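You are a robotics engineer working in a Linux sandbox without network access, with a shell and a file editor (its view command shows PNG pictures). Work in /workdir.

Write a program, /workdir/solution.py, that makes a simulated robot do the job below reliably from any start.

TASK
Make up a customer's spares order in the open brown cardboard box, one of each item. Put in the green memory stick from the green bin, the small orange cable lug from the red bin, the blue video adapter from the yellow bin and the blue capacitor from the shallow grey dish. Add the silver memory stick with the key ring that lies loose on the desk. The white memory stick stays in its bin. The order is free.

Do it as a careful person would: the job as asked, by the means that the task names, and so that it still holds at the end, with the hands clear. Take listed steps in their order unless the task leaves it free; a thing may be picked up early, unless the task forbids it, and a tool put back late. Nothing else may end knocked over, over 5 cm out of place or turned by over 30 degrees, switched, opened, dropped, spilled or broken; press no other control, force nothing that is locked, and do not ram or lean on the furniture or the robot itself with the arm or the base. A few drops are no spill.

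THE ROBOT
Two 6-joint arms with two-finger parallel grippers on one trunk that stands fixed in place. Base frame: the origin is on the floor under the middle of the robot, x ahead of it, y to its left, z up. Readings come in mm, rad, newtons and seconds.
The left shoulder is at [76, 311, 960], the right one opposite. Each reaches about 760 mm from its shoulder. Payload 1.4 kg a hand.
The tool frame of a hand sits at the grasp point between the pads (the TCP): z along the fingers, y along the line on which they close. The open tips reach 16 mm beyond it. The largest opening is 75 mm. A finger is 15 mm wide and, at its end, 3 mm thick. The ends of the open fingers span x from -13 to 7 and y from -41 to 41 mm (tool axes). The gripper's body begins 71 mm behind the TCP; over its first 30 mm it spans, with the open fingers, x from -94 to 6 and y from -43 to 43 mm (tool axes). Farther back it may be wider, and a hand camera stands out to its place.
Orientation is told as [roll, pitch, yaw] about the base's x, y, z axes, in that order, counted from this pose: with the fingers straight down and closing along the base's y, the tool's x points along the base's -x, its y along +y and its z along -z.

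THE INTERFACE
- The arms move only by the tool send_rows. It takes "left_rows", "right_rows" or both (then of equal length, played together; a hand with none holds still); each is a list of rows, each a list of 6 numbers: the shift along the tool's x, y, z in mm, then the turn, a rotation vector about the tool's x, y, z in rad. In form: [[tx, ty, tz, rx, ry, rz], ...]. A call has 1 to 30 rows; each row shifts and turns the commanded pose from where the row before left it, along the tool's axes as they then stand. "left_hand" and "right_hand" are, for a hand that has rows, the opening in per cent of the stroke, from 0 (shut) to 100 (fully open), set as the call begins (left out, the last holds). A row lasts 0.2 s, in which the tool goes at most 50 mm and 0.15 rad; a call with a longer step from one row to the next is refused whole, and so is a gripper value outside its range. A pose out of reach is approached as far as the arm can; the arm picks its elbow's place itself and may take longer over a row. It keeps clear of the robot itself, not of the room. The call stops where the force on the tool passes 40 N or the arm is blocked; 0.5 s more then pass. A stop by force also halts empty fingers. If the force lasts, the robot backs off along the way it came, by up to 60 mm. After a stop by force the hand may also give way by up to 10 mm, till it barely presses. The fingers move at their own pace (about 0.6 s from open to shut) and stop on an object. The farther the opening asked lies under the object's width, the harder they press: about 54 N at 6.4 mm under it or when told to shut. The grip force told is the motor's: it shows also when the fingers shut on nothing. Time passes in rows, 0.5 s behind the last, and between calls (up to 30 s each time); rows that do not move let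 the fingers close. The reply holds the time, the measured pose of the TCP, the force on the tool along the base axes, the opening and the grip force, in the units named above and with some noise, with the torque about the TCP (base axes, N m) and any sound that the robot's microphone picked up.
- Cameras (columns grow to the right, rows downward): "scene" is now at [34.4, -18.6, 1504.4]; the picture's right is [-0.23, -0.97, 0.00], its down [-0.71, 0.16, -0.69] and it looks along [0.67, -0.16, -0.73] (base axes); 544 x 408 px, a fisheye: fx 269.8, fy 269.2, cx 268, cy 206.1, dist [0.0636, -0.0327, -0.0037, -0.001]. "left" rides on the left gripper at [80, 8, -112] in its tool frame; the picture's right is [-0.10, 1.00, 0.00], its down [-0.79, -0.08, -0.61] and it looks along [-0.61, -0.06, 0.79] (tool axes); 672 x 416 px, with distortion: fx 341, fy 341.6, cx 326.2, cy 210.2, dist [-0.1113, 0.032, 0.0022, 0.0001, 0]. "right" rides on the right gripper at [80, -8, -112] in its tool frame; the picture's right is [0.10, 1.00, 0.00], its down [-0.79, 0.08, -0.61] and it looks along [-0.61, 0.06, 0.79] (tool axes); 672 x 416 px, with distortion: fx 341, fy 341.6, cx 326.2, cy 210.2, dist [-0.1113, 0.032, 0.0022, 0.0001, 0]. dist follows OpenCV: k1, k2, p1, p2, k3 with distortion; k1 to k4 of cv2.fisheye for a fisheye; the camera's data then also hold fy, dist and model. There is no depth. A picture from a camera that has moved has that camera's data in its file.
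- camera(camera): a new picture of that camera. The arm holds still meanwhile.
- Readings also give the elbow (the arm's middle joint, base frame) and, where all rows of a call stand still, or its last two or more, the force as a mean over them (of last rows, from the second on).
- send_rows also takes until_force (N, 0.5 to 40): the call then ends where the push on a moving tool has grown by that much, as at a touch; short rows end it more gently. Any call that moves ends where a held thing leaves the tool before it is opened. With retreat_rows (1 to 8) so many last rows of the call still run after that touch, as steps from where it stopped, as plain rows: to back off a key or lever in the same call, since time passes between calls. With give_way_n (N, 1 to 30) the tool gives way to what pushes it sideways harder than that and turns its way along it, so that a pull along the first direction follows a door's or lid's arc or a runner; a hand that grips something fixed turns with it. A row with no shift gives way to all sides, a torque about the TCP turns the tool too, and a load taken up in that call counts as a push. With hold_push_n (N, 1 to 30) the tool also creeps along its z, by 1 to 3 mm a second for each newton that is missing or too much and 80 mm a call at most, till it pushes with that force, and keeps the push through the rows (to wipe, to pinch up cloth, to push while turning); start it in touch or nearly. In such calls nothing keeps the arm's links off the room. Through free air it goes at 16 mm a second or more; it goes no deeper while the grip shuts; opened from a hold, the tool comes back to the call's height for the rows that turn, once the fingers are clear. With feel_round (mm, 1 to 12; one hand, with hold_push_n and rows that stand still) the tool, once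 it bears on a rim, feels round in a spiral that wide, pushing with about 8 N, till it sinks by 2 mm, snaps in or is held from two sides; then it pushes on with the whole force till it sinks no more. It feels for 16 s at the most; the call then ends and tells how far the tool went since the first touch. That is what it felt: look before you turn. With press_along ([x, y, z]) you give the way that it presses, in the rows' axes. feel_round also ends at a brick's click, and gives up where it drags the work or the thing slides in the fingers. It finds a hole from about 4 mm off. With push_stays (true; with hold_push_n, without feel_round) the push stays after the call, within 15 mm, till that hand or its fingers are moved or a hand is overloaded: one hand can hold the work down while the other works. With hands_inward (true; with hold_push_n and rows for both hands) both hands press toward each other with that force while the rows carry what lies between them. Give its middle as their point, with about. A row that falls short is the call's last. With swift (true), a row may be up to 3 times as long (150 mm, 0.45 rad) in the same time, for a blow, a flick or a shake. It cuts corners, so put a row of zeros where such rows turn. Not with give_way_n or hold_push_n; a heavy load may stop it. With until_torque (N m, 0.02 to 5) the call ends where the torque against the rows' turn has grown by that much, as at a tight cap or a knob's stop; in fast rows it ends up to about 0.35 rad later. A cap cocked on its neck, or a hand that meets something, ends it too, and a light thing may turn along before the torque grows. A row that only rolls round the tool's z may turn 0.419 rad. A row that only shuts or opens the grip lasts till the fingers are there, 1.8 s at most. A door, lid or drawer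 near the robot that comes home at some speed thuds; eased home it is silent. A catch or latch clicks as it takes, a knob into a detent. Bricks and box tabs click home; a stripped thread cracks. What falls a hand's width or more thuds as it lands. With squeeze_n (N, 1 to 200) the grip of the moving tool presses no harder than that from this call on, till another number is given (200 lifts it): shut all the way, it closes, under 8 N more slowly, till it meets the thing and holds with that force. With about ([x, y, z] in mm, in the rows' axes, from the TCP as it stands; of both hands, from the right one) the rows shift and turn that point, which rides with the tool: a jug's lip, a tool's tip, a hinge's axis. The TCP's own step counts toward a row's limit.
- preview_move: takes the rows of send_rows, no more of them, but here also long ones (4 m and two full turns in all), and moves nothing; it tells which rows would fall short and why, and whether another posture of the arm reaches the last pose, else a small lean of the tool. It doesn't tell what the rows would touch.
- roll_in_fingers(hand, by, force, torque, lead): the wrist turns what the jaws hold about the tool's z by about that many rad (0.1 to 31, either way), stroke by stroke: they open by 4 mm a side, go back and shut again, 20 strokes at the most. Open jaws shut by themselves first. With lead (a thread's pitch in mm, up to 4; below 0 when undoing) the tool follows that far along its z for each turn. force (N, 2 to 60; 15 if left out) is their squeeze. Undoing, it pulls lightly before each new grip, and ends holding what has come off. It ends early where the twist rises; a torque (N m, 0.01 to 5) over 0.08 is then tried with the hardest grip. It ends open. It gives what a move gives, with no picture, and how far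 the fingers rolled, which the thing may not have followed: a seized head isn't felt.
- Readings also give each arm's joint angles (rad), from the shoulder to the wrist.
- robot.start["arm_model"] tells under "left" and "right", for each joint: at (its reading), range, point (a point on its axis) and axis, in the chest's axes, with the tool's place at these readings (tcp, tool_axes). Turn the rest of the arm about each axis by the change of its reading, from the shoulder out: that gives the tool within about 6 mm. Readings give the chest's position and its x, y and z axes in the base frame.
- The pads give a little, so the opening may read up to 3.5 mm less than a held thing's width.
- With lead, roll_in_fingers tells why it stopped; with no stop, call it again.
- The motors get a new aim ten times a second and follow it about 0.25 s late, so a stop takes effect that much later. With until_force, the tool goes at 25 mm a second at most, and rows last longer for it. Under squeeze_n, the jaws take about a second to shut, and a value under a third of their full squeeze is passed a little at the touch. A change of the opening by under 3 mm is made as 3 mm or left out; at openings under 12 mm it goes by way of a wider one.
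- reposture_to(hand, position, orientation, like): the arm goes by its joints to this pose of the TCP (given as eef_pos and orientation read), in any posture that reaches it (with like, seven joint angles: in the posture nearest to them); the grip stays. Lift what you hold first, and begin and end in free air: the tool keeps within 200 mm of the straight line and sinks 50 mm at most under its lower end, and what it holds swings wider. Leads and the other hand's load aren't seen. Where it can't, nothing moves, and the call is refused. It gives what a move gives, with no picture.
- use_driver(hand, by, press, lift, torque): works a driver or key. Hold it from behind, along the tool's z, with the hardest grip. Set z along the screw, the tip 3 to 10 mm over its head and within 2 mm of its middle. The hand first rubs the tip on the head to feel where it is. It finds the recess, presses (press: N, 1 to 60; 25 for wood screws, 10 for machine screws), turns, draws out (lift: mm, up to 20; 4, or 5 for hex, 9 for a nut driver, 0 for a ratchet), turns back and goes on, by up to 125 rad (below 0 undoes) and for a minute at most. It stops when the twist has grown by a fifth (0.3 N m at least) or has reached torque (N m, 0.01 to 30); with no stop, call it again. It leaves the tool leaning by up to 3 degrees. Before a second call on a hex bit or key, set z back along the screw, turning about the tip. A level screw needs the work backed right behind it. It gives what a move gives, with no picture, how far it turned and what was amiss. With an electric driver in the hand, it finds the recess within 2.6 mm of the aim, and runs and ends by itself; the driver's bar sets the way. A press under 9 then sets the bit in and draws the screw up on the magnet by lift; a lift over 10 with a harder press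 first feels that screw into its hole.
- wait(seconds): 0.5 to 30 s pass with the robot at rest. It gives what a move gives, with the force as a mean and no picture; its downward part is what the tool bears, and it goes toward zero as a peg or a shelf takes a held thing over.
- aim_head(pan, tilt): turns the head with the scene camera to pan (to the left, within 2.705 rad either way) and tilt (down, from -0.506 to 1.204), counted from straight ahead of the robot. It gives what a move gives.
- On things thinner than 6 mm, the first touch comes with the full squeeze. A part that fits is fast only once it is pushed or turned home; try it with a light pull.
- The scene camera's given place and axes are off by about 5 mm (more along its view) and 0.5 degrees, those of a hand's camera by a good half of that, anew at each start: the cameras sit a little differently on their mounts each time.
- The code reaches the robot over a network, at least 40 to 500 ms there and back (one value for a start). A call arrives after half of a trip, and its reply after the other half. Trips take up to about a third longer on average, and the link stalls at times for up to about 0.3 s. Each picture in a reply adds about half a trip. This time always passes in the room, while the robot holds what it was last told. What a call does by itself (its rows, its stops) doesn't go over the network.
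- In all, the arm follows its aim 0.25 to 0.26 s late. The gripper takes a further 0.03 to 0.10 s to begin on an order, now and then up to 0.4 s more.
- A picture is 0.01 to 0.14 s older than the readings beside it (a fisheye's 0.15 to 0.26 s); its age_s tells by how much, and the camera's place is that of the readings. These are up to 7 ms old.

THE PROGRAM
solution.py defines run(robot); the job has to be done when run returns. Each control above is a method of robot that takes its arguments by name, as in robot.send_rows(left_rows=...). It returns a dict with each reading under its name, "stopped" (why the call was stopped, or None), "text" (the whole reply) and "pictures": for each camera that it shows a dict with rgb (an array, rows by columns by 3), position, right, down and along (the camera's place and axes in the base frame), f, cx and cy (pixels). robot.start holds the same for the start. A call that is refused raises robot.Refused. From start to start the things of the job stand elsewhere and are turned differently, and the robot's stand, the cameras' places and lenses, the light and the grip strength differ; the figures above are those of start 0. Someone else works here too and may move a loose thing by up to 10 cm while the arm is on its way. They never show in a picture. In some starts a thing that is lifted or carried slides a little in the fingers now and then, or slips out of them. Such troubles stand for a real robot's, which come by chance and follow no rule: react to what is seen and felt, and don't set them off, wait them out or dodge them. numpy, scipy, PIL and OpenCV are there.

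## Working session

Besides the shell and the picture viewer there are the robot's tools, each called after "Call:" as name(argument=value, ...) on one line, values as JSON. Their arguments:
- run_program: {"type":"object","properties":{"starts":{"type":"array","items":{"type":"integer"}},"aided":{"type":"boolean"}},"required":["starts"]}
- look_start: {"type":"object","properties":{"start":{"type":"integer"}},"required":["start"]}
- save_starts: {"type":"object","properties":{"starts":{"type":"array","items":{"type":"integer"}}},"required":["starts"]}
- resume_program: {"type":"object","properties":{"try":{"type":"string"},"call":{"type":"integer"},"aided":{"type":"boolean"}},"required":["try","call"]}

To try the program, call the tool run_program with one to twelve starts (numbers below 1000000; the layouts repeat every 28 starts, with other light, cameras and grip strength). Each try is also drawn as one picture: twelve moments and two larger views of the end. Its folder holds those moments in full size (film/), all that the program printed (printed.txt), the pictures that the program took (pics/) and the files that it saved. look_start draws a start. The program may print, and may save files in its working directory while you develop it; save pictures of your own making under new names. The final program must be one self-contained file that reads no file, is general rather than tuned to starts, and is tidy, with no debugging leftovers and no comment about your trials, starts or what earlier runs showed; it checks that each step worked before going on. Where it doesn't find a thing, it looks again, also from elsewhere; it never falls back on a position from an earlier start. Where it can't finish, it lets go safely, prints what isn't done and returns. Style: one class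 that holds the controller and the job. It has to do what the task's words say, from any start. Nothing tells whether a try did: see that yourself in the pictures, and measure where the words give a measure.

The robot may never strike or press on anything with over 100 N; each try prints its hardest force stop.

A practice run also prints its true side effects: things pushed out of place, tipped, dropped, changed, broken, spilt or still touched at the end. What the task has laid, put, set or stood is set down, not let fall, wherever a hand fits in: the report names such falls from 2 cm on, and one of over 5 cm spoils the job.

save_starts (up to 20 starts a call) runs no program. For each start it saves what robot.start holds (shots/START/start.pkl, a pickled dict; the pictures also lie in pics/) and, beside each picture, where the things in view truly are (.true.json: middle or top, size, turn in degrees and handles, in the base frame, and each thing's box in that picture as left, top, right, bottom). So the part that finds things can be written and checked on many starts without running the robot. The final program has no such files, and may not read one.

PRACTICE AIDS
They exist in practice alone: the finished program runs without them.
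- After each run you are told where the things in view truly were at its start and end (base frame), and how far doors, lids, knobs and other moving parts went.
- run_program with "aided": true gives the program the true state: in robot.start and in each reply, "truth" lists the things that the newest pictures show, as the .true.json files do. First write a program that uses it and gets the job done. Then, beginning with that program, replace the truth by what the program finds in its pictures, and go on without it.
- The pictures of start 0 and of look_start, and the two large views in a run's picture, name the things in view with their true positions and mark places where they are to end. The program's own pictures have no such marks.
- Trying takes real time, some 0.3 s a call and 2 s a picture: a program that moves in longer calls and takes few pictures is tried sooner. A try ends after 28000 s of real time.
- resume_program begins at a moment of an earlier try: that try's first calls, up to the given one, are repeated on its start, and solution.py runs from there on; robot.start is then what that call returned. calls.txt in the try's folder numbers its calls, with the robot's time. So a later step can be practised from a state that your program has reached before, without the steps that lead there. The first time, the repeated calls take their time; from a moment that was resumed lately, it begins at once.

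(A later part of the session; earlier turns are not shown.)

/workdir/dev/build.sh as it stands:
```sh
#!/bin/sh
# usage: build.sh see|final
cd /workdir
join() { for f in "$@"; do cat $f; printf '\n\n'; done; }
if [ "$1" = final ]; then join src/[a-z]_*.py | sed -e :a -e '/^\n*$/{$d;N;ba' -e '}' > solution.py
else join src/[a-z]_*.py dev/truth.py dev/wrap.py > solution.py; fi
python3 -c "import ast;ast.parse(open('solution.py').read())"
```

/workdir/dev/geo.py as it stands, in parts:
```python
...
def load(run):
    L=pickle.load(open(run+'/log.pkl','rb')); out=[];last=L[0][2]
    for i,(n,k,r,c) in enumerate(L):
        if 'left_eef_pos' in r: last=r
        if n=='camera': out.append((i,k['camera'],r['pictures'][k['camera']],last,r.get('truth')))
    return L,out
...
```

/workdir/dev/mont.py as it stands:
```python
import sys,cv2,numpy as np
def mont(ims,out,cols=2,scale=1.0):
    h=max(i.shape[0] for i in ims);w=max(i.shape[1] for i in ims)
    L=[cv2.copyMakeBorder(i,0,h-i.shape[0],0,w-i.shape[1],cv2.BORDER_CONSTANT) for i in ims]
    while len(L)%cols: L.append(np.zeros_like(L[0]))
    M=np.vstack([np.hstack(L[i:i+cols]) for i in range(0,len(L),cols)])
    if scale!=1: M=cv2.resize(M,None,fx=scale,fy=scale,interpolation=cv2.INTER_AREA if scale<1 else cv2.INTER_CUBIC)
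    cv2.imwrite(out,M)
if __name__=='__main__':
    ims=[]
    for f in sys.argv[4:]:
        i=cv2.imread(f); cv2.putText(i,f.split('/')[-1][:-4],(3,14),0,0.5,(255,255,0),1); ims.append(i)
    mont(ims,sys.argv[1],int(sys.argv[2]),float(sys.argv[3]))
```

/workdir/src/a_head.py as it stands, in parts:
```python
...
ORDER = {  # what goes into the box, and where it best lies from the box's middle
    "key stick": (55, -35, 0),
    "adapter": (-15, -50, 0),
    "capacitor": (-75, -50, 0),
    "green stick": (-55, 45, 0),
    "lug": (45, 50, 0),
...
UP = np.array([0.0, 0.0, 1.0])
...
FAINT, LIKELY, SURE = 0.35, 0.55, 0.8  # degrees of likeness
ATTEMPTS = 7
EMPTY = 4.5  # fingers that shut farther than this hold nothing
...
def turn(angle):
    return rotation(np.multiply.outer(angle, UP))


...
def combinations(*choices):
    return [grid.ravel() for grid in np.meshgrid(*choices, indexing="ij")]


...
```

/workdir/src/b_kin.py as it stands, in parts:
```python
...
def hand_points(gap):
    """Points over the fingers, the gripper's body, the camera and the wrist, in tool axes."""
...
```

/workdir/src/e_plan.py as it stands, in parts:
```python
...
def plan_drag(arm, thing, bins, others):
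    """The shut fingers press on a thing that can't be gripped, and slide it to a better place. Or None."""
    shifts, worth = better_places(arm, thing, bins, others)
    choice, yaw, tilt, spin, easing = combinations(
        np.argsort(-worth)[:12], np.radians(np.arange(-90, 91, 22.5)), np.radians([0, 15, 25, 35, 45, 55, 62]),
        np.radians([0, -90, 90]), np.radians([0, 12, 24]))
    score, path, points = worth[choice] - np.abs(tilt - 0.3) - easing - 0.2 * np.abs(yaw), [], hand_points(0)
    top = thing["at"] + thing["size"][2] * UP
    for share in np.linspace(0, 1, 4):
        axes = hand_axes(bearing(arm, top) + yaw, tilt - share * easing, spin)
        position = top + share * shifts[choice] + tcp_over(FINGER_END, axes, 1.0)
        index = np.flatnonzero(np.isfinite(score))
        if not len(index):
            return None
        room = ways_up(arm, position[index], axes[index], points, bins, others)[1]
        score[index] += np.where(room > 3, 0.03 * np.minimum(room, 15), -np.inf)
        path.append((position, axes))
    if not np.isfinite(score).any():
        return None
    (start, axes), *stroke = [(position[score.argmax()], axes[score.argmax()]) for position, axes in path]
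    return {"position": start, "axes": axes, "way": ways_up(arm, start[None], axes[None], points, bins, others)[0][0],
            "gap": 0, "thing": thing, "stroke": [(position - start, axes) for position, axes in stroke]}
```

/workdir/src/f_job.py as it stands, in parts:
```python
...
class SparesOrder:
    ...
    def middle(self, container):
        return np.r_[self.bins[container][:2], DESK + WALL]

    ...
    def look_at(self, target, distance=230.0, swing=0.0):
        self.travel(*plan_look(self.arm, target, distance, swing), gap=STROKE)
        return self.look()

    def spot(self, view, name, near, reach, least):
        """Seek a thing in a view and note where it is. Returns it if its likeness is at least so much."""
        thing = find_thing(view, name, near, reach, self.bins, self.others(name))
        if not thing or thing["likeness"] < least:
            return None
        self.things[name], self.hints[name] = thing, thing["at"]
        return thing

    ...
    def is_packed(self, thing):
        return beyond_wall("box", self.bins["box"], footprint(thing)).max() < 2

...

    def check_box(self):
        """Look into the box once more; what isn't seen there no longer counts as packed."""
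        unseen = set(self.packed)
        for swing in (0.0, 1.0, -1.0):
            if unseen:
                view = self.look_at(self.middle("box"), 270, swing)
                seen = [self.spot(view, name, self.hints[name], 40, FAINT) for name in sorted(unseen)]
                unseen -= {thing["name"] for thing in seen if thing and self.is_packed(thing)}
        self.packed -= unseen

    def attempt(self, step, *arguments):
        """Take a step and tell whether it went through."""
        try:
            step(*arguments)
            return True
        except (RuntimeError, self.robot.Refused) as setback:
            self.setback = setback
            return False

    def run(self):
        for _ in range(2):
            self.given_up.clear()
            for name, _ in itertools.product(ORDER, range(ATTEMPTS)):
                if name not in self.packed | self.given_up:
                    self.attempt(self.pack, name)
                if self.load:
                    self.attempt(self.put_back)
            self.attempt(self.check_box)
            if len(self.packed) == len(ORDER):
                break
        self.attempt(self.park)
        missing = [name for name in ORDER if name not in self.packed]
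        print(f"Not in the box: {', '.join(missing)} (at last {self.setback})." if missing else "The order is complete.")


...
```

```bash
cd /workdir && cut -c1-200 runs/013_start1/notes.txt | sed -n 1,62p; grep -h spot runs/013_start7/notes.txt | cut -c1-150
```

```text
5 t9 spot key stick r330 L0.49 [ 686.1 -119.8  760. ] 296 None -1  err [-0.7 -4.   0. ] 2
5 t9 survey {'box': array([472.8,  81.2,   0. ]), 'green': array([441.8, 289.8,   0. ]), 'red': array([623.9, 301.5,   0. ]), 'yellow': array([433.3, -91. ,   0. ]), 'dish': array([ 434.8, -205.5,    
7 t14 fit right 276 0.95 [ 2.  -2.9  2.6] [-0.9 -0.5 -1.9] tips [-0.8  3.   1.8] {}
9 t17 fit right 175 0.89 [-1.6  3.  -0.2] [0.  0.2 0.2] tips [-0.8  3.   2.5] {}
11 t22 fit right 135 0.82 [-0.3  0.6 -0.3] [ 0.1  0.4 -0.4] tips [-0.8  3.   2.5] {}
13 t26 fit right 88 1.00 [-2.8  1.1 -0.7] [0.1 0.1 0.2] tips [-0.8  3.   2.5] {}
13 t26 spot key stick r150 L1.06 [ 682.2 -116.7  760. ] 113 None -1  err [-2.2 -0.9  0. ] 0
13 t26 plan key stick right (array([ 675.7, -118.6,  781.8]), 'tilt 35', {'gap': 0.0}, array([-138.6,  -57.4,    0. ]))
15 t35 fit right 25 0.83 [-2.6 -0.1 -0.3] [0.2 0.3 0.3] tips [-0.8  3.   2.5] {}
15 t35 spot key stick r15 L1.07 [ 685.2 -114.2  760. ] 113 None -1  err [0.6 1.5 0. ] 0
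17 t38    go 2 z837 [-0.1 -1.3  0.9] [ 0.3  0.2 -0.4] lag [-0.4 -2.2  4.9] [-6.9, -1.1, 0.0] 0.0
18 t38 fit right 0 0.00 [0. 0. 0.] [0. 0. 0.] tips [-0.8  3.   2.5] {}
18 t38 spot key stick r15 L0.64 [ 683.3 -111.2  760. ] 126 None 1  err [-1.3  4.5  0. ] 12
19 t41    go 1 z798 [ 0.3 -1.6  0.7] [-0.2  0.  -0. ] lag [-0.4 -3.1  5.9] [-13.1, -3.4, 2.8] 0.0
20 t41 fit right 0 0.00 [0. 0. 0.] [0. 0. 0.] tips [-0.8  3.   2.5] {}
20 t41 spot key stick r15 L0.49 [ 683.8 -112.1  760. ] 292 None -1  err [-0.8  3.6  0. ] -1
22 t44    touch [ 2.5  1.  -0.1] lag [ 4.4 -1.7 14.6] [-8.4, -1.3, 3.8]
24 t50    go 1 z809 [-10.5  -2.8 -12. ] [-0.7  2.9 -0.1] lag [ 2.2  2.1 -1. ] [4.3, 2.0, -3.0] 0.0
25 t52    go 1 z885 [0.2 0.4 1.5] [-0.3 -0.  -0.3] lag [2.2 2.8 0.5] [2.7, 0.9, -2.3] 0.0
27 t56 fit right 156 0.98 [ 2.  -0.3 -0.8] [ 0.1 -0.3 -0.5] tips [-0.8  3.   2.5] {}
27 t56 spot key stick r150 L1.06 [ 638.6 -128.2  760. ] 113 None -1  err [-2.7 -0.1  0. ] 0
27 t56 plan key stick right (array([ 634.7, -129.3,  782.8]), 'tilt 25', {'gap': 0.0}, array([-84.9, -84.9,   0. ]))
29 t66 fit right 26 0.63 [ 0.1 -0.3 -0.2] [ 0.1 -0.   0.3] tips [-0.8  3.   2.5] {}
29 t66 spot key stick r15 L1.06 [ 639.7 -126.8  760. ] 114 None -1  err [-1.7  1.2  0. ] 0
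31 t70    go 2 z838 [ 1.9 -1.4  6.3] [ 0.2 -0.8 -0.4] lag [ 0.2 -0.5  8.1] [-5.3, -0.8, 1.5] 0.0
32 t70 fit right 14 0.48 [ 1.3  0.5 -1.2] [0.1 0.1 0.1] tips [-0.8  3.   2.5] {}
32 t70 spot key stick r15 L0.63 [ 639.7 -124.9  760. ] 124 None 1  err [-1.7  2.9  0. ] 10
34 t74    go 2 z799 [ 1.8 -0.4 -0.8] [ 0.1 -0.   0. ] lag [-0.3 -3.3  7.3] [-6.5, -1.5, 1.6] 0.0
35 t74 fit right 0 0.00 [0. 0. 0.] [0. 0. 0.] tips [-0.8  3.   2.5] {}
35 t74 spot key stick r15 L0.42 [ 639.3 -124.9  760. ] 291 None 1  err [-2.2  2.9  0. ] -2
37 t76    touch [ 3.5  0.8 -1.8] lag [ 3.2 -1.4 14.2] [-0.9, -0.5, 0.7]
39 t82    go 1 z807 [-12.   -6.5 -11.7] [-1.2  3.  -0.4] lag [ 0.5  3.9 -1.8] [5.8, 1.5, -2.6] 0.0
40 t84    go 1 z886 [-3.8 -2.8 -5.1] [-1.   1.  -0.3] lag [-3.4  1.8 -6.7] [-1.0, 0.4, -3.1] 0.0
42 t87 fit right 127 0.99 [-0.3 -0.9  0.7] [ 0.2 -0.  -0.2] tips [-1.   3.   2.5] {}
42 t87 spot key stick r150 L1.06 [ 608.4 -155.6  760. ] 112 None -1  err [-3.3 -0.   0. ] 0
42 t87 plan key stick right (array([ 602.2, -152.7,  776.5]), 'tilt 35', {'room': 6.0, 'score': 0.8, 'skew': 16.0, 'gap': 30.0}, '')
44 t93 fit right 31 0.91 [ 0.5 -0.9  1.2] [-0.3  0.   0.1] tips [-1.   3.   2.5] {}
44 t93 spot key stick r15 L1.07 [ 610.3 -155.   760. ] 113 None -1  err [-1.6  0.5  0. ] 0
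45 t96    go 1 z832 [-1.7  1.6 -0.8] [-0.2 -0.1 -0.4] lag [-1.9  1.1  5.6] [-6.4, -3.6, -0.2] 29.5
46 t96 fit right 29 0.85 [-0.8  0.  -0.3] [-0.  -0.2 -0. ] tips [-1.   3.   2.5] {}
46 t96 spot key stick r15 L1.07 [ 610.8 -157.8  760. ] 112 None -1  err [-1.3 -2.1  0. ] 0
47 t98    go 1 z800 [1.7 1.1 1. ] [-0.4 -0.5  0.1] lag [-0.5  2.6  6.5] [-7.8, -2.3, 0.0] 29.5
48 t98 fit right 12 0.67 [-0.2  0.  -0.1] [-0.  -0.1  0. ] tips [-1.   3.   2.5] {}
48 t98 spot key stick r15 L1.07 [ 609.8 -157.3  760. ] 113 None -1  err [-2.3 -1.6  0. ] 0
50 t102    touch [ 1.9  0.5 -0.6] lag [ 2.7  2.5 12.9] [-14.5, -5.8, 3.4]
52 t103 fit right 4 0.40 [0.1 0.  0.1] [ 0.  0. -0.] tips [-1.   3.   2.5] {}
52 t103 spot key stick r15 L1.03 [ 610.8 -156.4  760. ] 110 None -1  err [-1.4 -0.7  0. ] -2
53 t106    gap 0 13.0
55 t109    go 1 z815 [  0.   -1.4 -10.8] [0.  0.8 0.1] lag [ 0.1 -1.1 -6.3] [8.3, 3.3, -1.2] 13.0
56 t110    go 1 z890 [-0.7 -0.2 -2.5] [-0.1  0.6  0.2] lag [-1.  -1.2 -9.1] [0.2, -1.4, -1.7] 13.0
56 t110 plan release (array([516.8,  54.9, 784.5]), 'tilt 35', {'score': 15.4}, '')
58 t117 fit right 195 0.90 [-2.2 -2.  -1.4] [-0.5 -0.5 -0.3] tips [-1.   3.   2.5] {}
59 t119    go 1 z849 [0.1 0.3 7.3] [ 0.4 -0.8  0.6] lag [ 0.3 -3.3  3.5] [-2.4, -2.3, 0.4] 13.0
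60 t119 fit right 166 0.90 [-0.2  0.1 -0.2] [-0.1 -0.2  0.1] tips [-1.   3.   2.5] {}
61 t121    go 1 z804 [1.5 1.6 5. ] [ 1.1 -0.5  0.2] lag [ 1.5 -2.   8.4] [-2.1, -2.3, 0.9] 13.0
63 t124    touch [ 2.3  1.8 -3.2] lag [ 6.  -0.2 14.2] [5.6, 2.6, 4.0]
65 t126    gap 25.0 25.0
66 t128    go 1 z820 [-1.7  1.1 -9.5] [-0.6  0.5 -0.2] lag [ 0.6  1.5 -6.1] [7.5, 4.5, -0.8] 25.0
67 t129    go 1 z888 [-2.7 -2.4 -7.4] [-0.8  0.8  0. ] lag [ -2.6  -0.4 -13.2] [-4.9, -1.5, -3.1] 25.0
68 t129 fit right 153 0.73 [-0.4  0.2 -0.2] [0.  0.1 0.3] tips [-1.   3.   2.5] {'yellow': (0, 16)}
68 t129 spot key stick r40 L0.36 [520.4  71.  764. ] 270 box -1  err [1.2 8.6 0. ] 0
70 t133 fit right 177 0.93 [ 3.4  0.8 -0.5] [ 0.  -0.4 -0.5] tips [-1.   3.   2.5] {}
5 t9 spot key stick r330 L0.55 [ 637.  -118.5  760. ] -6 None -1  err [-3.   0.5  0. ] 0
13 t26 spot key stick r150 L1.07 [ 635.6 -120.9  760. ] 353 None -1  err [-2.   0.5  0. ] 0
15 t29 spot key stick r15 L0.94 [ 639.2 -117.7  760. ] 353 None -1  err [1.6 3.7 0. ] 0
17 t32 spot key stick r15 L0.99 [ 638.8 -119.3  760. ] -3 None -1  err [1.2 2.1 0. ] 2
20 t35 spot key stick r15 L1.05 [ 638.3 -119.3  760. ] -4 None -1  err [0.7 2.1 0. ] 1
25 t40 spot key stick r15 L0.97 [ 636.2 -119.8  760. ] 354 None -1  err [-1.4  1.6  0. ] 0
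43 t64 spot key stick r40 L0.54 [495.6  71.3 764. ] 14 box -1  err [-3.8  2.1  0. ] 4
45 t67 spot adapter r150 L1.11 [383.8 -81.8 764. ] 90 yellow   err [ 0.6 -0.6  0. ] 0
47 t73 spot adapter r15 L1.09 [382.2 -81.8 764. ] 271 yellow   err [-1.  -0.8  0. ] 1
50 t76 spot adapter r15 L1.10 [382.2 -81.7 764. ] 90 yellow   err [-0.9 -0.6  0. ] 0
52 t78 spot adapter r15 L1.10 [383.4 -81.7 764. ] 86 yellow   err [ 0.1 -0.5  0. ] -3
56 t83 spot adapter r15 L1.11 [382.9 -82.2 764. ] 91 yellow   err [-0.3 -1.   0. ] 1
72 t105 spot adapter r40 L1.11 [376.4  48.1 764. ] 61 box   err [ 0.3 -3.4  0. ] 5
74 t108 spot capacitor r150 L1.37 [ 383.  -199.3  764. ] 45 dish   err [-0.2  0.4  0. ] 44
76 t113 spot capacitor r15 L1.50 [ 383.  -199.3  764. ] 183 dish   err [-0.2  0.4  0. ] 2
78 t115 spot capacitor r15 L1.55 [ 383.  -199.3  764. ] 273 dish   err [-0.1  0.4  0. ] -87
80 t117 spot capacitor r15 L1.53 [ 383.  -199.3  764. ] 86 dish   err [-0.1  0.4  0. ] 86
84 t122 spot capacitor r15 L1.05 [ 383.  -200.4  764. ] 181 dish   err [-2.9 -0.3  0. ] 0
100 t145 spot capacitor r40 L1.21 [345.2  94.2 764. ] 319 box   err [-0.1 -0.1  0. ] -29
109 t165 spot white stick r130 L1.02 [392.2 360.2 764. ] 90 green   err [ 0.1 -1.9  0. ] 0
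109 t165 spot green stick r150 L0.90 [393. 283. 764.] 90 green   err [0.7 0.9 0. ] 0
111 t173 spot green stick r15 L1.09 [392.4 280.9 764. ] 90 green   err [-0.  -1.1  0. ] 0
113 t175 spot green stick r15 L1.07 [393.3 281.4 764. ] 88 green   err [ 0.8 -0.6  0. ] -1
115 t177 spot green stick r15 L1.03 [392.8 283.  764. ] 87 green   err [0.4 1.  0. ] -2
119 t181 spot green stick r15 L0.56 [393.8 281.9 764. ] 91 green   err [ 1.3 -0.1  0. ] 0
135 t203 spot green stick r40 L1.13 [392.6 127.9 764. ] 120 box   err [ 0.3 -0.5  0. ] -1
137 t208 spot lug r150 L1.24 [570.6 276.2 764. ] 183 red   err [-0.2  0.   0. ] 1
139 t213 spot lug r15 L1.26 [571.1 275.8 764. ] 182 red   err [-0.1 -0.2  0. ] 0
141 t215 spot lug r15 L1.24 [571.1 274.8 764. ] 180 red   err [-0.4 -0.7  0. ] 0
143 t217 spot lug r15 L1.25 [568.5 274.8 764. ] 0 red   err [-3.1 -0.8  0. ] -1
147 t221 spot lug r15 L1.15 [569.2 275.8 764. ] 0 red   err [-2.4  0.   0. ] -1
164 t244 spot lug r40 L1.25 [465.6 128.9 764. ] 186 box   err [-1.2  0.3  0. ] 85
166 t247 spot adapter r40 L1.14 [377.2  47.5 764. ] 55 box   err [ 0. -1.  0.] 0
166 t247 spot capacitor r40 L0.04 [350.2  87.2 764. ] 294 box   err [ 4.1 -4.2  0. ] -54
166 t247 spot green stick r40 L1.06 [394.6 127.8 764. ] 116 box   err [ 2.6 -0.8  0. ] -5
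166 t247 spot key stick r40 L1.06 [495.6  69.4 764. ] 12 box -1  err [-3.   0.8  0. ] 2
166 t247 spot lug r40 L1.14 [465.6 129.3 764. ] 183 box   err [-1.4  0.6  0. ] 82
168 t252 spot capacitor r40 L0.02 [348.6  94.6 764. ] 340 box   err [2.9 3.1 0. ] -8
170 t258 spot capacitor r40 L0.77 [346.7  92.1 764. ] 341 box   err [0.8 0.9 0. ] -7
```

View /workdir/runs/013_start1/film.png

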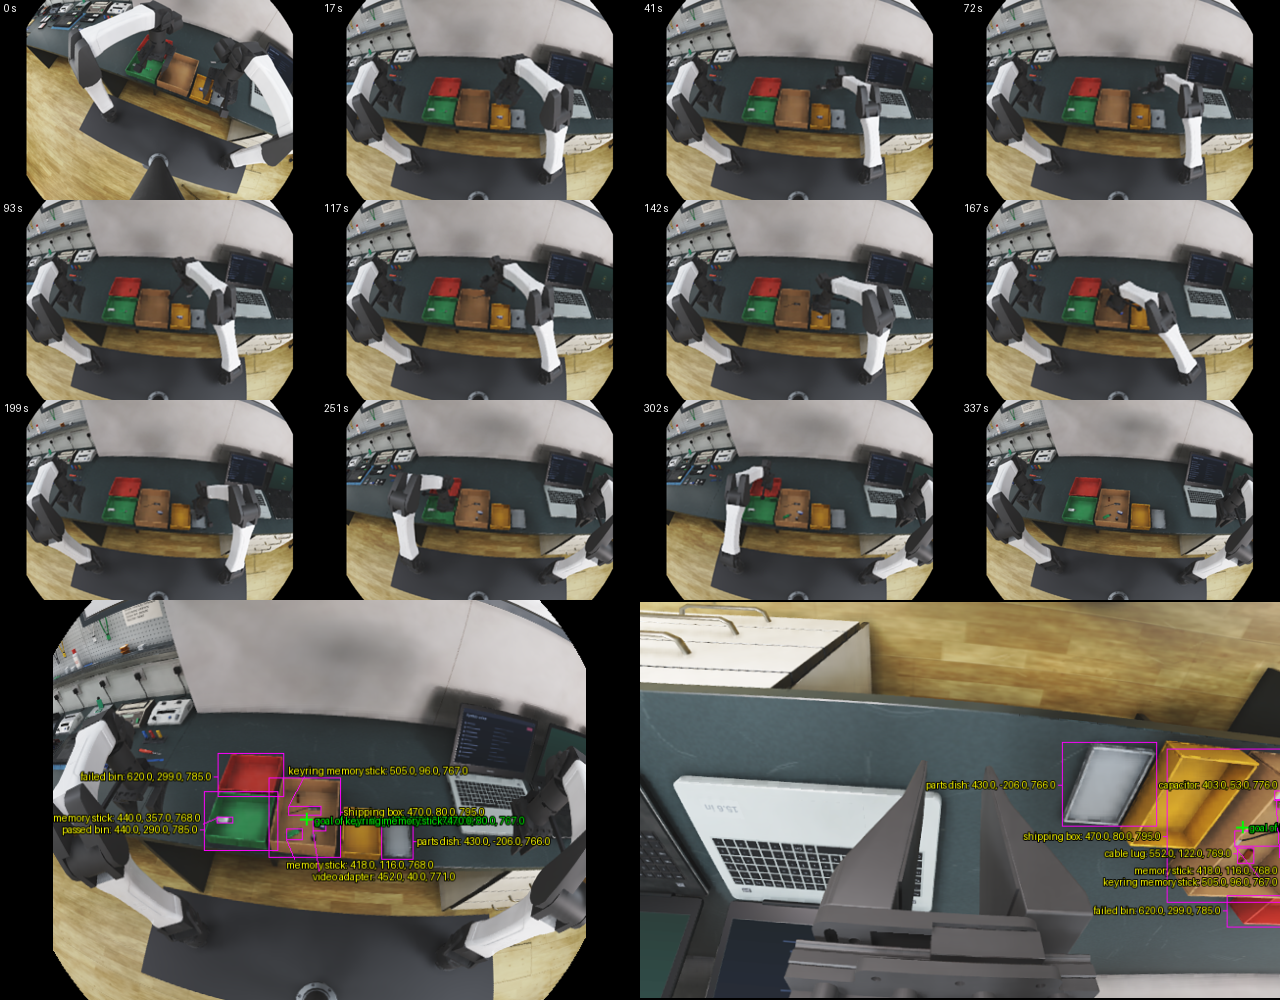

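```bash
cd /workdir && cat > dev/calls.py <<'EOF'
import sys,pickle,numpy as np
np.set_printoptions(precision=1,suppress=True,linewidth=200)
L=pickle.load(open(f'runs/{sys.argv[1]}/log.pkl','rb')); a,b=int(sys.argv[2]),int(sys.argv[3]); n=0
for e in L[1:]:
    if e[0]=='note': continue
    n+=1
    if a<=n<=b:
        k,r=e[1],e[2]; h='left' if 'left_rows' in k or k.get('camera')=='left' else 'right' if 'right_rows' in k or k.get('camera')=='right' else h if n>a else 'right'
        T={t['name']:t for t in r.get('truth',[])}; t=T.get(sys.argv[4]) if len(sys.argv)>4 else None
        print(n,e[0],h,len(k.get(h+'_rows',[])),k.get(h+'_hand',''),'t%.1f'%r.get('time',0),r.get(h+'_eef_pos'),r.get(h+'_force'),r.get(h+'_finger_gap'),r.get('stopped'),t and (t['centre'],t['yaw']), r['text'] if r.get('stopped') else '')
EOF
python3 dev/calls.py 013_start1 19 27 "keyring memory stick"; python3 dev/calls.py 013_start1 34 42 "keyring memory stick"; python3 dev/mont.py view/m.png 2 1 runs/013_start1/pics/02[0-1]_right.png runs/013_start1/pics/03[5-6]_right.png 2>&1; ls runs/013_start1/pics | head -40 | tr '\n' ' '
```

```text
19 send_rows right 4  t40.7 [666.6, -121.6, 798.5] [-13.1, -3.4, 2.8] 0.0 None ([708.0, -144.0, 763.0], 24.0) 
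20 camera right 0  t0.0 None None None None ([708.0, -144.0, 763.0], 24.0) 
21 send_rows right 4  t42.8 [676.4, -117.8, 781.8] [-7.9, -1.9, 3.3] 0.0 None ([710.0, -144.0, 763.0], 24.0) 
22 send_rows right 1  t43.7 [676.7, -117.7, 781.9] [-8.4, -1.3, 3.8] 0.0 None ([710.0, -144.0, 763.0], 24.0) 
23 send_rows right 21  t48.6 [547.1, -167.6, 773.6] [5.5, 2.1, -1.4] 0.0 None ([665.0, -156.0, 763.0], 24.0) 
24 send_rows right 4  t50.1 [518.2, -175.5, 796.6] [4.3, 2.0, -3.0] 0.0 None ([665.0, -156.0, 763.0], 24.0) 
25 send_rows right 4  t51.6 [491.2, -183.5, 885.5] [2.7, 0.9, -2.3] 0.0 None ([665.0, -156.0, 763.0], 24.0) 
26 send_rows right 17 100.0 t55.7 [526.3, -175.9, 892.2] [-2.4, -0.6, -0.8] 74.4 None ([665.0, -156.0, 763.0], 24.0) 
27 camera right 0  t0.0 None None None None ([665.0, -156.0, 763.0], 24.0) 
34 send_rows right 3  t73.5 [627.4, -131.4, 800.6] [-6.5, -1.5, 1.6] 0.0 None ([665.0, -156.0, 763.0], 24.0) 
35 camera right 0  t0.0 None None None None ([665.0, -156.0, 763.0], 24.0) 
36 send_rows right 4  t75.7 [631.3, -129.4, 783.0] [-8.0, -2.4, 1.5] 0.0 None ([665.0, -156.0, 763.0], 24.0) 
37 send_rows right 1  t76.5 [634.5, -128.6, 783.7] [-0.9, -0.5, 0.7] 0.0 None ([667.0, -156.0, 763.0], 24.0) 
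38 send_rows right 17  t80.6 [558.2, -201.8, 775.0] [6.1, 2.3, -0.4] 0.0 None ([635.0, -184.0, 763.0], 23.0) 
39 send_rows right 4  t82.0 [535.1, -212.5, 798.5] [5.8, 1.5, -2.6] 0.0 None ([635.0, -184.0, 763.0], 23.0) 
40 send_rows right 4  t83.5 [516.5, -217.1, 883.5] [-1.0, 0.4, -3.1] 0.0 None ([635.0, -184.0, 763.0], 23.0) 
41 send_rows right 16 100.0 t87.4 [532.1, -215.3, 894.7] [-8.1, -1.9, -1.8] 74.9 None ([635.0, -184.0, 763.0], 23.0) 
42 camera right 0  t0.0 None None None None ([635.0, -184.0, 763.0], 23.0) 
[ WARN:0@0.021] global loadsave.cpp:275 findDecoder imread_('runs/013_start1/pics/02[0-1]_right.png'): can't open/read file: check file path/integrity
[ WARN:0@0.021] global loadsave.cpp:275 findDecoder imread_('runs/013_start1/pics/03[5-6]_right.png'): can't open/read file: check file path/integrity
Traceback (most recent call last):
  File "/workdir/dev/mont.py", line 13, in <module>
    mont(ims,sys.argv[1],int(sys.argv[2]),float(sys.argv[3]))
    ~~~~^^^^^^^^^^^^^^^^^^^^^^^^^^^^^^^^^^^^^^^^^^^^^^^^^^^^^
  File "/workdir/dev/mont.py", line 3, in mont
    h=max(i.shape[0] for i in ims);w=max(i.shape[1] for i in ims)
  File "/workdir/dev/mont.py", line 3, in <genexpr>
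    h=max(i.shape[0] for i in ims);w=max(i.shape[1] for i in ims)
          ^^^^^^^
AttributeError: 'NoneType' object has no attribute 'shape'
000_left.json 000_left.png 000_right.json 000_right.png 000_scene.json 000_scene.png 006_scene.json 006_scene.png 008_right.json 008_right.png 011_right.json 011_right.png 014_right.json 014_right.png 016_right.json 016_right.png 019_right.json 019_right.png 022_right.json 022_right.png 025_right.json 025_right.png 034_right.json 034_right.png 037_right.json 037_right.png 040_right.json 040_right.png 044_right.json 044_right.png 053_right.json 053_right.png 056_right.json 056_right.png 058_right.json 058_right.png 060_right.json 060_right.png 065_right.json 065_right.png 
```

```bash
cd /workdir && python3 - <<'EOF'
s=open('src/e_plan.py').read()
old=s[s.index("    choice, yaw, tilt, spin, easing = combinations("):s.index("    for share in np.linspace(0, 1, 4):")]
new='''    choice, yaw, tilt, spin, easing, trailing = combinations(
        np.argsort(-worth)[:10], np.radians(np.arange(-90, 91, 22.5)), np.radians([0, 15, 25, 35, 45, 55, 62]),
        np.radians([0, -90, 90]), np.radians([0, 18]), [0, 1])
    score = worth[choice] - np.abs(tilt - 0.3) - easing - 0.2 * np.abs(yaw) + 0.5 * trailing
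    # The fingertips creep forward on the thing, so they best start at its rear edge.
    rear = np.abs(shifts @ turn(thing["angle"]))[:, :2] / (np.minimum(thing["size"][:2], 26) / 2 - 1.5)
    top = thing["at"] + thing["size"][2] * UP - trailing[:, None] * (shifts / rear.max(1)[:, None])[choice]
    path, points = [], hand_points(0)
'''
s=s.replace(old,new)
open('src/e_plan.py','w').write(s)
s=open('src/f_job.py').read()
a=s.index("    def check_box(self):"); b=s.index("    def attempt(")
s=s[:a]+'''    def check_box(self):
        """Look into the box once more; what isn't seen there no longer counts as packed."""
        view = self.look_at(self.middle("box"), 270)
        seen = [self.spot(view, name, self.hints[name], 30, FAINT) for name in ORDER if name in self.packed]
        self.packed = {thing["name"] for thing in seen if thing and self.is_packed(thing)}

'''+s[b:]
a=s.index("    def run(self):"); b=s.index("        self.attempt(self.park)")
s=s[:a]+'''    def pack_all(self):
        self.given_up.clear()
        for name, _ in itertools.product(ORDER, range(ATTEMPTS)):
            if name not in self.packed | self.given_up:
                self.attempt(self.pack, name)
            if self.load:
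                self.attempt(self.put_back)

    def run(self):
        self.pack_all()
        if self.packed:
            self.attempt(self.check_box)
        self.pack_all()
'''+s[b:]
open('src/f_job.py','w').write(s)
s=open('src/a_head.py').read()
s=s.replace("ATTEMPTS = 7","ATTEMPTS = 9")
open('src/a_head.py','w').write(s)
EOF
sh dev/build.sh see
```

```text
(no output)
```

Call:
run_program(starts=[15,20,21,12,10,5], aided=true)

```text
start 15: the program ran to its end; ended at 380 s after 217 calls; force stops 0; side effects: none; picture: runs/014_start15/film.png
truly, at the start (base frame, mm): memory stick middle [490.0, 327.0, 768.0], turned 180.0 degrees; shipping box middle [520.0, 130.0, 795.0], turned 180.0 degrees; cable lug middle [670.0, 320.0, 769.0], turned -178.0 degrees; video adapter middle [480.0, -37.0, 771.0], turned 180.0 degrees; capacitor middle [480.0, -155.0, 776.0], turned 180.0 degrees; keyring memory stick middle [657.0, -118.0, 763.0], turned -124.0 degrees; untested bin middle [480.0, -40.0, 780.0], turned 180.0 degrees; parts dish middle [480.0, -155.0, 766.0], turned 180.0 degrees; memory stick middle [490.0, 407.0, 768.0], turned 180.0 degrees; passed bin middle [490.0, 340.0, 785.0], turned 180.0 degrees
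truly, at the end (base frame, mm): memory stick middle [457.0, 170.0, 768.0], turned 2.0 degrees; shipping box middle [520.0, 130.0, 795.0], turned 180.0 degrees; cable lug middle [568.0, 172.0, 769.0], turned 130.0 degrees; video adapter middle [458.0, 108.0, 773.0], turned -175.0 degrees; capacitor middle [498.0, 165.0, 776.0], turned -172.0 degrees; keyring memory stick middle [478.0, 103.0, 767.0], turned -76.0 degrees; memory stick middle [490.0, 407.0, 768.0], turned 180.0 degrees; passed bin middle [490.0, 340.0, 785.0], turned 180.0 degrees; parts dish middle [490.0, -152.0, 766.0], turned 180.0 degrees
truly, parts that move: aluminium laptop power button slides from 0 (shut) to 2 (open) mm: -0 at the start, -0 to -0 on the way, -0 at the end
13 drag key stick
20 the key stick isn't where it was
68 the adapter isn't where it was
112 the capacitor isn't where it was
The order is complete.
calls 217 time 380 cpu 69

start 20: the program ran to its end; ended at 722 s after 369 calls; force stops 0; side effects: none; picture: runs/014_start20/film.png
truly, at the start (base frame, mm): memory stick middle [490.0, 277.0, 768.0], turned 180.0 degrees; shipping box middle [520.0, 80.0, 795.0], turned 180.0 degrees; cable lug middle [670.0, 270.0, 769.0], turned -178.0 degrees; video adapter middle [480.0, -87.0, 771.0], turned 180.0 degrees; capacitor middle [480.0, -205.0, 776.0], turned 180.0 degrees; keyring memory stick middle [748.0, -145.0, 763.0], turned 47.0 degrees; untested bin middle [480.0, -90.0, 780.0], turned 180.0 degrees; parts dish middle [480.0, -205.0, 766.0], turned 180.0 degrees; memory stick middle [490.0, 357.0, 768.0], turned 180.0 degrees; passed bin middle [490.0, 290.0, 785.0], turned 180.0 degrees
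truly, at the end (base frame, mm): memory stick middle [527.0, 111.0, 768.0], turned -162.0 degrees; shipping box middle [520.0, 80.0, 795.0], turned 180.0 degrees; cable lug middle [591.0, 123.0, 769.0], turned 127.0 degrees; video adapter middle [493.0, 53.0, 771.0], turned 99.0 degrees; capacitor middle [472.0, 101.0, 776.0], turned 177.0 degrees; keyring memory stick middle [438.0, 72.0, 767.0], turned -178.0 degrees; memory stick middle [491.0, 357.0, 768.0], turned -180.0 degrees; passed bin middle [491.0, 290.0, 785.0], turned 180.0 degrees; parts dish middle [482.0, -204.0, 766.0], turned -180.0 degrees
truly, parts that move: aluminium laptop power button slides from 0 (shut) to 2 (open) mm: -0 at the start, -0 to -0 on the way, -0 at the end; aluminium laptop lid turns from 0 (shut) to 112 (open) degrees: 118.3 at the start, 118.3 to 118.3 on the way, 118.3 at the end
12 drag key stick
32 a container isn't where it was
39 drag key stick
53 drag key stick
70 drag key stick
87 drag key stick
102 drag key stick
119 drag key stick
135 drag key stick
137 the key stick isn't where it was
181 the capacitor isn't where it was
284 drag key stick
296 the right arm stopped: stopped in row 3 (right hand): the arm was blocked; the commanded pose is now the measu
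298 the right arm stopped: stopped in row 4 (right hand): the arm was blocked (hand on something outside); the com
300 the right arm stopped: stopped in row 3 (right hand): the arm was blocked; the commanded pose is now the measu
303 drag key stick
320 the key stick isn't where it was
322 drag key stick
The order is complete.
calls 369 time 722 cpu 121

start 21: the program ran to its end; ended at 440 s after 225 calls; force stops 0; side effects: none; picture: runs/014_start21/film.png
truly, at the start (base frame, mm): memory stick middle [440.0, 327.0, 768.0], turned 180.0 degrees; shipping box middle [470.0, 130.0, 795.0], turned 180.0 degrees; cable lug middle [620.0, 320.0, 769.0], turned -178.0 degrees; video adapter middle [430.0, -37.0, 771.0], turned 180.0 degrees; capacitor middle [430.0, -155.0, 776.0], turned 180.0 degrees; keyring memory stick middle [677.0, -43.0, 763.0], turned -144.0 degrees; passed bin middle [440.0, 340.0, 785.0], turned 180.0 degrees; untested bin middle [430.0, -40.0, 780.0], turned 180.0 degrees; parts dish middle [430.0, -155.0, 766.0], turned 180.0 degrees; memory stick middle [440.0, 407.0, 768.0], turned 180.0 degrees; failed bin middle [620.0, 350.0, 785.0], turned 180.0 degrees
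truly, at the end (base frame, mm): memory stick middle [457.0, 170.0, 768.0], turned 42.0 degrees; shipping box middle [470.0, 130.0, 795.0], turned 180.0 degrees; cable lug middle [529.0, 172.0, 769.0], turned -172.0 degrees; video adapter middle [441.0, 101.0, 771.0], turned 107.0 degrees; capacitor middle [411.0, 141.0, 776.0], turned 164.0 degrees; keyring memory stick middle [519.0, 95.0, 767.0], turned -79.0 degrees; memory stick middle [440.0, 407.0, 768.0], turned 180.0 degrees; passed bin middle [440.0, 340.0, 785.0], turned 180.0 degrees; parts dish middle [436.0, -153.0, 766.0], turned -180.0 degrees; failed bin middle [620.0, 350.0, 785.0], turned 180.0 degrees; aluminium laptop middle [600.0, -580.0, 770.0], turned -90.0 degrees
truly, parts that move: aluminium laptop power button slides from 0 (shut) to 2 (open) mm: -0 at the start, -0 to -0 on the way, -0 at the end; aluminium laptop lid turns from 0 (shut) to 112 (open) degrees: 118.3 at the start, 118.3 to 118.3 on the way, 118.3 at the end
13 drag key stick
20 the key stick isn't where it was
24 drag key stick
125 the capacitor isn't where it was
The order is complete.
calls 225 time 439 cpu 65

start 12: the program ran to its end; ended at 294 s after 193 calls; force stops 0; side effects: none; picture: runs/014_start12/film.png
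truly, at the start (base frame, mm): memory stick middle [440.0, 227.0, 768.0], turned 180.0 degrees; shipping box middle [470.0, 30.0, 795.0], turned 180.0 degrees; cable lug middle [620.0, 220.0, 769.0], turned -178.0 degrees; video adapter middle [430.0, -137.0, 771.0], turned 180.0 degrees; capacitor middle [430.0, -255.0, 776.0], turned 180.0 degrees; keyring memory stick middle [724.0, -232.0, 763.0], turned 14.0 degrees; untested bin middle [430.0, -140.0, 780.0], turned 180.0 degrees; parts dish middle [430.0, -255.0, 766.0], turned 180.0 degrees; memory stick middle [440.0, 307.0, 768.0], turned 180.0 degrees; passed bin middle [440.0, 240.0, 785.0], turned 180.0 degrees
truly, at the end (base frame, mm): memory stick middle [417.0, 75.0, 768.0], turned -152.0 degrees; shipping box middle [470.0, 30.0, 795.0], turned -180.0 degrees; cable lug middle [515.0, 74.0, 769.0], turned 121.0 degrees; video adapter middle [452.0, -8.0, 771.0], turned 177.0 degrees; capacitor middle [395.0, 2.0, 776.0], turned -172.0 degrees; keyring memory stick middle [539.0, 38.0, 767.0], turned 134.0 degrees; memory stick middle [440.0, 307.0, 768.0], turned 180.0 degrees; parts dish middle [430.0, -255.0, 766.0], turned 180.0 degrees; passed bin middle [440.0, 240.0, 785.0], turned 180.0 degrees; untested bin middle [430.0, -140.0, 780.0], turned 180.0 degrees
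truly, parts that move: aluminium laptop power button slides from 0 (shut) to 2 (open) mm: -0 at the start, -0 to -0 on the way, -0 at the end
12 drag key stick
The order is complete.
calls 193 time 294 cpu 52

start 10: the program ran to its end; ended at 889 s after 414 calls; force stops 0; side effects: none; picture: runs/014_start10/film.png
truly, at the start (base frame, mm): memory stick middle [440.0, 327.0, 768.0], turned 180.0 degrees; shipping box middle [470.0, 130.0, 795.0], turned 180.0 degrees; cable lug middle [620.0, 320.0, 769.0], turned -178.0 degrees; video adapter middle [430.0, -37.0, 771.0], turned 180.0 degrees; capacitor middle [430.0, -155.0, 776.0], turned 180.0 degrees; keyring memory stick middle [735.0, -36.0, 763.0], turned 71.0 degrees; passed bin middle [440.0, 340.0, 785.0], turned 180.0 degrees; untested bin middle [430.0, -40.0, 780.0], turned 180.0 degrees; parts dish middle [430.0, -155.0, 766.0], turned 180.0 degrees; memory stick middle [440.0, 407.0, 768.0], turned 180.0 degrees; failed bin middle [620.0, 350.0, 785.0], turned 180.0 degrees
truly, at the end (base frame, mm): memory stick middle [413.0, 173.0, 768.0], turned 40.0 degrees; shipping box middle [470.0, 130.0, 795.0], turned 180.0 degrees; cable lug middle [516.0, 172.0, 769.0], turned 144.0 degrees; video adapter middle [443.0, 110.0, 771.0], turned 165.0 degrees; capacitor middle [394.0, 88.0, 776.0], turned 162.0 degrees; keyring memory stick middle [695.0, -72.0, 763.0], turned 72.0 degrees; memory stick middle [440.0, 407.0, 768.0], turned 180.0 degrees; passed bin middle [440.0, 340.0, 785.0], turned 180.0 degrees; parts dish middle [430.0, -155.0, 766.0], turned 180.0 degrees; aluminium laptop middle [600.0, -580.0, 770.0], turned -90.0 degrees; failed bin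 middle [620.0, 350.0, 785.0], turned 180.0 degrees
truly, parts that move: aluminium laptop power button slides from 0 (shut) to 2 (open) mm: -0 at the start, -0 to -0 on the way, -0 at the end
13 drag key stick
27 drag key stick
42 drag key stick
58 drag key stick
73 drag key stick
90 drag key stick
106 drag key stick
121 drag key stick
135 drag key stick
283 drag key stick
298 drag key stick
312 drag key stick
328 drag key stick
343 drag key stick
358 drag key stick
373 drag key stick
387 drag key stick
401 drag key stick
Not in the box: key stick (at last None).
calls 414 time 888 cpu 132

start 5: the program ran to its end; ended at 365 s after 211 calls; force stops 0; side effects: none; picture: runs/014_start5/film.png
truly, at the start (base frame, mm): memory stick middle [440.0, 327.0, 768.0], turned -180.0 degrees; shipping box middle [470.0, 130.0, 795.0], turned -180.0 degrees; video adapter middle [430.0, -37.0, 771.0], turned -180.0 degrees; capacitor middle [430.0, -155.0, 776.0], turned -180.0 degrees; keyring memory stick middle [695.0, -4.0, 763.0], turned 108.0 degrees; parts dish middle [430.0, -155.0, 766.0], turned -180.0 degrees; untested bin middle [430.0, -40.0, 780.0], turned -180.0 degrees; memory stick middle [440.0, 407.0, 768.0], turned 180.0 degrees; passed bin middle [440.0, 340.0, 785.0], turned -180.0 degrees; aluminium laptop middle [600.0, -580.0, 770.0], turned -90.0 degrees
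truly, at the end (base frame, mm): memory stick middle [487.0, 168.0, 768.0], turned 24.0 degrees; shipping box middle [470.0, 130.0, 795.0], turned -180.0 degrees; cable lug middle [548.0, 171.0, 769.0], turned 90.0 degrees; video adapter middle [404.0, 84.0, 771.0], turned -172.0 degrees; capacitor middle [432.0, 157.0, 776.0], turned -173.0 degrees; keyring memory stick middle [480.0, 122.0, 767.0], turned 86.0 degrees; memory stick middle [440.0, 407.0, 768.0], turned -180.0 degrees; passed bin middle [440.0, 340.0, 785.0], turned -180.0 degrees; aluminium laptop middle [600.0, -580.0, 770.0], turned -90.0 degrees; failed bin middle [620.0, 350.0, 785.0], turned -180.0 degrees; parts dish middle [461.0, -142.0, 766.0], turned 180.0 degrees
truly, parts that move: aluminium laptop power button slides from 0 (shut) to 2 (open) mm: -0 at the start, -0 to -0 on the way, -0 at the end
96 the capacitor isn't where it was
110 a container isn't where it was
The order is complete.
calls 211 time 365 cpu 63
```

```bash
cd /workdir; grep -E "^(1[3-9]|[2-7][0-9]) " runs/014_start10/notes.txt | grep -E "plan|touch|spot" | cut -c1-170; python3 dev/calls.py 014_start10 18 26 "keyring memory stick";  python3 dev/calls.py 014_start10 33 40 "keyring memory stick"; python3 dev/calls.py 014_start12 17 24 "keyring memory stick"; grep -E "^(1[2-9]|2[0-4]) " runs/014_start12/notes.txt | grep -E "plan|touch|spot" | cut -c1-170
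```

```text
13 t29 spot key stick r150 L1.07 [700.3 -37.3 760. ] 162 None -1  err [-1.6 -0.5  0. ] 1
13 t29 plan key stick right (array([694.1, -37.3, 778.6]), 'tilt 55', {'gap': 0.0}, array([-106.1, -106.1,    0. ]))
15 t37 spot key stick r15 L1.06 [700.2 -35.9 760. ] 161 None -1  err [-1.6  0.9  0. ] 0
18 t42 spot key stick r15 L1.06 [699.3 -32.3 760. ] 161 None -1  err [-2.5  4.6  0. ] 0
20 t45 spot key stick r15 L0.97 [695.4 -29.9 760. ] 161 None -1  err [-6.4  6.9  0. ] 0
22 t49    touch [ 1.1 -0.7 -2.2] lag [ 3.7 -0.8 10.1] [-2.1, -1.3, 2.2]
27 t62 spot key stick r150 L1.06 [699.4 -38.1 760. ] 161 None -1  err [-0.4 -0.3  0. ] 0
27 t62 plan key stick right (array([693.2, -38.1, 778.6]), 'tilt 55', {'gap': 0.0}, array([-106.1, -106.1,    0. ]))
29 t70 spot key stick r15 L1.06 [695.5 -36.7 760. ] 161 None -1  err [-4.3  1.1  0. ] 0
32 t75 spot key stick r15 L1.06 [694.8 -33.1 760. ] 161 None -1  err [-5.   4.7  0. ] 0
34 t78 spot key stick r15 L1.04 [693.4 -30.7 760. ] 161 None -1  err [-6.4  7.1  0. ] 0
37 t82    touch [ 1.6  0.4 -3.3] lag [ 3.   0.6 13.1] [1.1, -0.3, 1.8]
42 t95 spot key stick r150 L1.06 [697.  -39.8 760. ] 161 None -1  err [-0.7 -0.4  0. ] 0
42 t95 plan key stick right (array([690.8, -39.8, 778.6]), 'tilt 55', {'gap': 0.0}, array([-106.1, -106.1,    0. ]))
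44 t103 spot key stick r15 L1.06 [691.9 -38.4 760. ] 161 None -1  err [-5.8  1.   0. ] 0
47 t108 spot key stick r15 L1.05 [692.4 -35.4 760. ] 161 None -1  err [-5.3  4.   0. ] 0
50 t112 spot key stick r15 L1.03 [690.3 -33.4 760. ] 161 None -1  err [-7.4  6.1  0. ] 0
53 t117    touch [ 1.5  0.9 -3.6] lag [ 4.6  1.6 14.1] [0.7, 0.6, 2.2]
58 t130 spot key stick r150 L1.06 [694.8 -40.9 760. ] 163 None -1  err [-0.8 -0.8  0. ] 0
58 t130 plan key stick right (array([690. , -36.4, 780.4]), 'tilt 45', {'gap': 0.0}, array([-106.1, -106.1,    0. ]))
60 t140 spot key stick r15 L1.06 [695.4 -35.5 760. ] 161 None -1  err [-0.4  4.5  0. ] -1
63 t145 spot key stick r15 L1.06 [697.5 -37.6 760. ] 161 None -1  err [1.6 2.4 0. ] -1
66 t149 spot key stick r15 L1.03 [698.9 -36.9 760. ] 161 None -1  err [3.  3.1 0. ] -1
68 t153    touch [ 1.1  0.8 -2.3] lag [ 3.5  5.1 16.1] [-6.1, -2.4, 1.7]
73 t166 spot key stick r150 L1.06 [696.7 -41.  760. ] 163 None -1  err [-0.2 -1.   0. ] 0
73 t166 plan key stick right (array([691.9, -36.6, 780.4]), 'tilt 45', {'gap': 0.0}, array([-106.1, -106.1,    0. ]))
75 t176 spot key stick r15 L1.06 [699.7 -38.  760. ] 161 None -1  err [2.7 2.  0. ] -1
78 t180 spot key stick r15 L1.07 [702.2 -40.5 760. ] 163 None -1  err [ 5.3 -0.6  0. ] 0
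18 camera right 0  t0.0 None None None None ([735.0, -36.0, 763.0], 71.0) 
19 send_rows right 5  t45.0 [683.9, -40.3, 779.6] [-6.1, -2.4, 1.6] 0.0 None ([735.0, -36.0, 763.0], 71.0) 
20 camera right 0  t0.0 None None None None ([735.0, -36.0, 763.0], 71.0) 
21 send_rows right 5  t47.9 [696.3, -32.9, 760.6] [-9.5, -3.7, 3.2] 0.0 None ([735.0, -36.0, 763.0], 71.0) 
22 send_rows right 1  t48.9 [696.0, -32.5, 760.9] [-2.1, -1.3, 2.2] 0.0 None ([735.0, -36.0, 763.0], 71.0) 
23 send_rows right 21  t53.9 [590.7, -131.6, 752.9] [2.8, 1.5, -2.3] 0.0 None ([733.0, -37.0, 763.0], 71.0) 
24 send_rows right 5  t55.8 [551.9, -149.6, 778.6] [3.6, 1.5, -4.4] 0.0 None ([733.0, -37.0, 763.0], 71.0) 
25 send_rows right 5  t57.7 [484.7, -177.5, 870.2] [3.1, 1.8, -3.1] 0.0 None ([733.0, -37.0, 763.0], 71.0) 
26 send_rows right 17 100.0 t62.0 [542.3, -153.7, 886.9] [-10.7, -4.1, -2.5] 74.9 None ([733.0, -37.0, 763.0], 71.0) 
33 send_rows right 5  t77.6 [681.8, -42.5, 782.8] [-6.3, -2.3, 2.6] 0.0 None ([733.0, -37.0, 763.0], 71.0) 
34 camera right 0  t0.0 None None None None ([733.0, -37.0, 763.0], 71.0) 
35 send_rows right 5  t80.5 [694.0, -32.6, 761.2] [-7.5, -3.4, 2.5] 0.0 None ([733.0, -37.0, 763.0], 71.0) 
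36 send_rows right 1  t81.5 [695.6, -32.3, 761.0] [2.1, -0.2, 1.1] 0.0 None ([733.0, -37.0, 763.0], 71.0) 
37 send_rows right 1  t82.5 [695.8, -32.2, 760.9] [1.1, -0.3, 1.8] 0.0 None ([733.0, -37.0, 763.0], 71.0) 
38 send_rows right 21  t87.6 [593.4, -131.4, 752.6] [5.0, 1.5, -2.5] 0.0 None ([731.0, -38.0, 763.0], 72.0) 
39 send_rows right 5  t89.4 [553.7, -150.1, 776.5] [3.4, 2.8, -3.1] 0.0 None ([731.0, -38.0, 763.0], 72.0) 
40 send_rows right 5  t91.2 [483.4, -176.3, 870.4] [4.9, 1.7, -1.9] 0.0 None ([731.0, -38.0, 763.0], 72.0) 
17 send_rows right 3  t35.6 [678.1, -199.7, 850.7] [-4.9, -1.3, 1.1] 0.0 None ([724.0, -232.0, 763.0], 14.0) 
18 camera right 0  t0.0 None None None None ([724.0, -232.0, 763.0], 14.0) 
19 send_rows right 4  t37.6 [690.3, -187.0, 810.0] [-8.3, -1.0, 1.4] 0.0 None ([724.0, -232.0, 763.0], 14.0) 
20 send_rows right 3  t38.7 [695.7, -188.4, 813.0] [-2.0, 0.6, 0.9] 0.0 None ([724.0, -232.0, 763.0], 14.0) 
21 send_rows right 3  t39.9 [693.0, -188.5, 810.0] [-3.5, 0.1, 0.8] 0.0 None ([724.0, -232.0, 763.0], 14.0) 
22 camera right 0  t0.0 None None None None ([724.0, -232.0, 763.0], 14.0) 
23 send_rows right 4  t41.9 [699.9, -187.7, 794.6] [-7.4, -1.0, 1.9] 0.0 None ([725.0, -232.0, 763.0], 14.0) 
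24 send_rows right 1  t42.6 [703.4, -187.6, 794.4] [-8.1, 0.1, 2.3] 0.0 None ([727.0, -231.0, 763.0], 13.0) 
12 t21 spot key stick r150 L1.03 [ 697.9 -196.8  760. ] 105 None -1  err [-3.9 -0.9  0. ] 1
12 t21 plan key stick right (array([ 696.4, -195.7,  781.8]), 'tilt 35', {'gap': 0.0}, array([-138.6,  -57.4,    0. ]))
14 t31 spot key stick r15 L1.07 [ 704.9 -193.8  760. ] 103 None -1  err [3.1 2.1 0. ] 0
18 t36 spot key stick r15 L0.78 [ 700.9 -186.8  760. ] 101 None -1  err [-0.9  9.1  0. ] -2
22 t40 spot key stick r15 L0.44 [ 702.4 -189.7  760. ] 284 None -1  err [0.6 6.2 0. ] 0
24 t43    touch [ 2.5 -1.3  0.2] lag [ 2.1  0.1 11. ] [-8.1, 0.1, 2.3]
```

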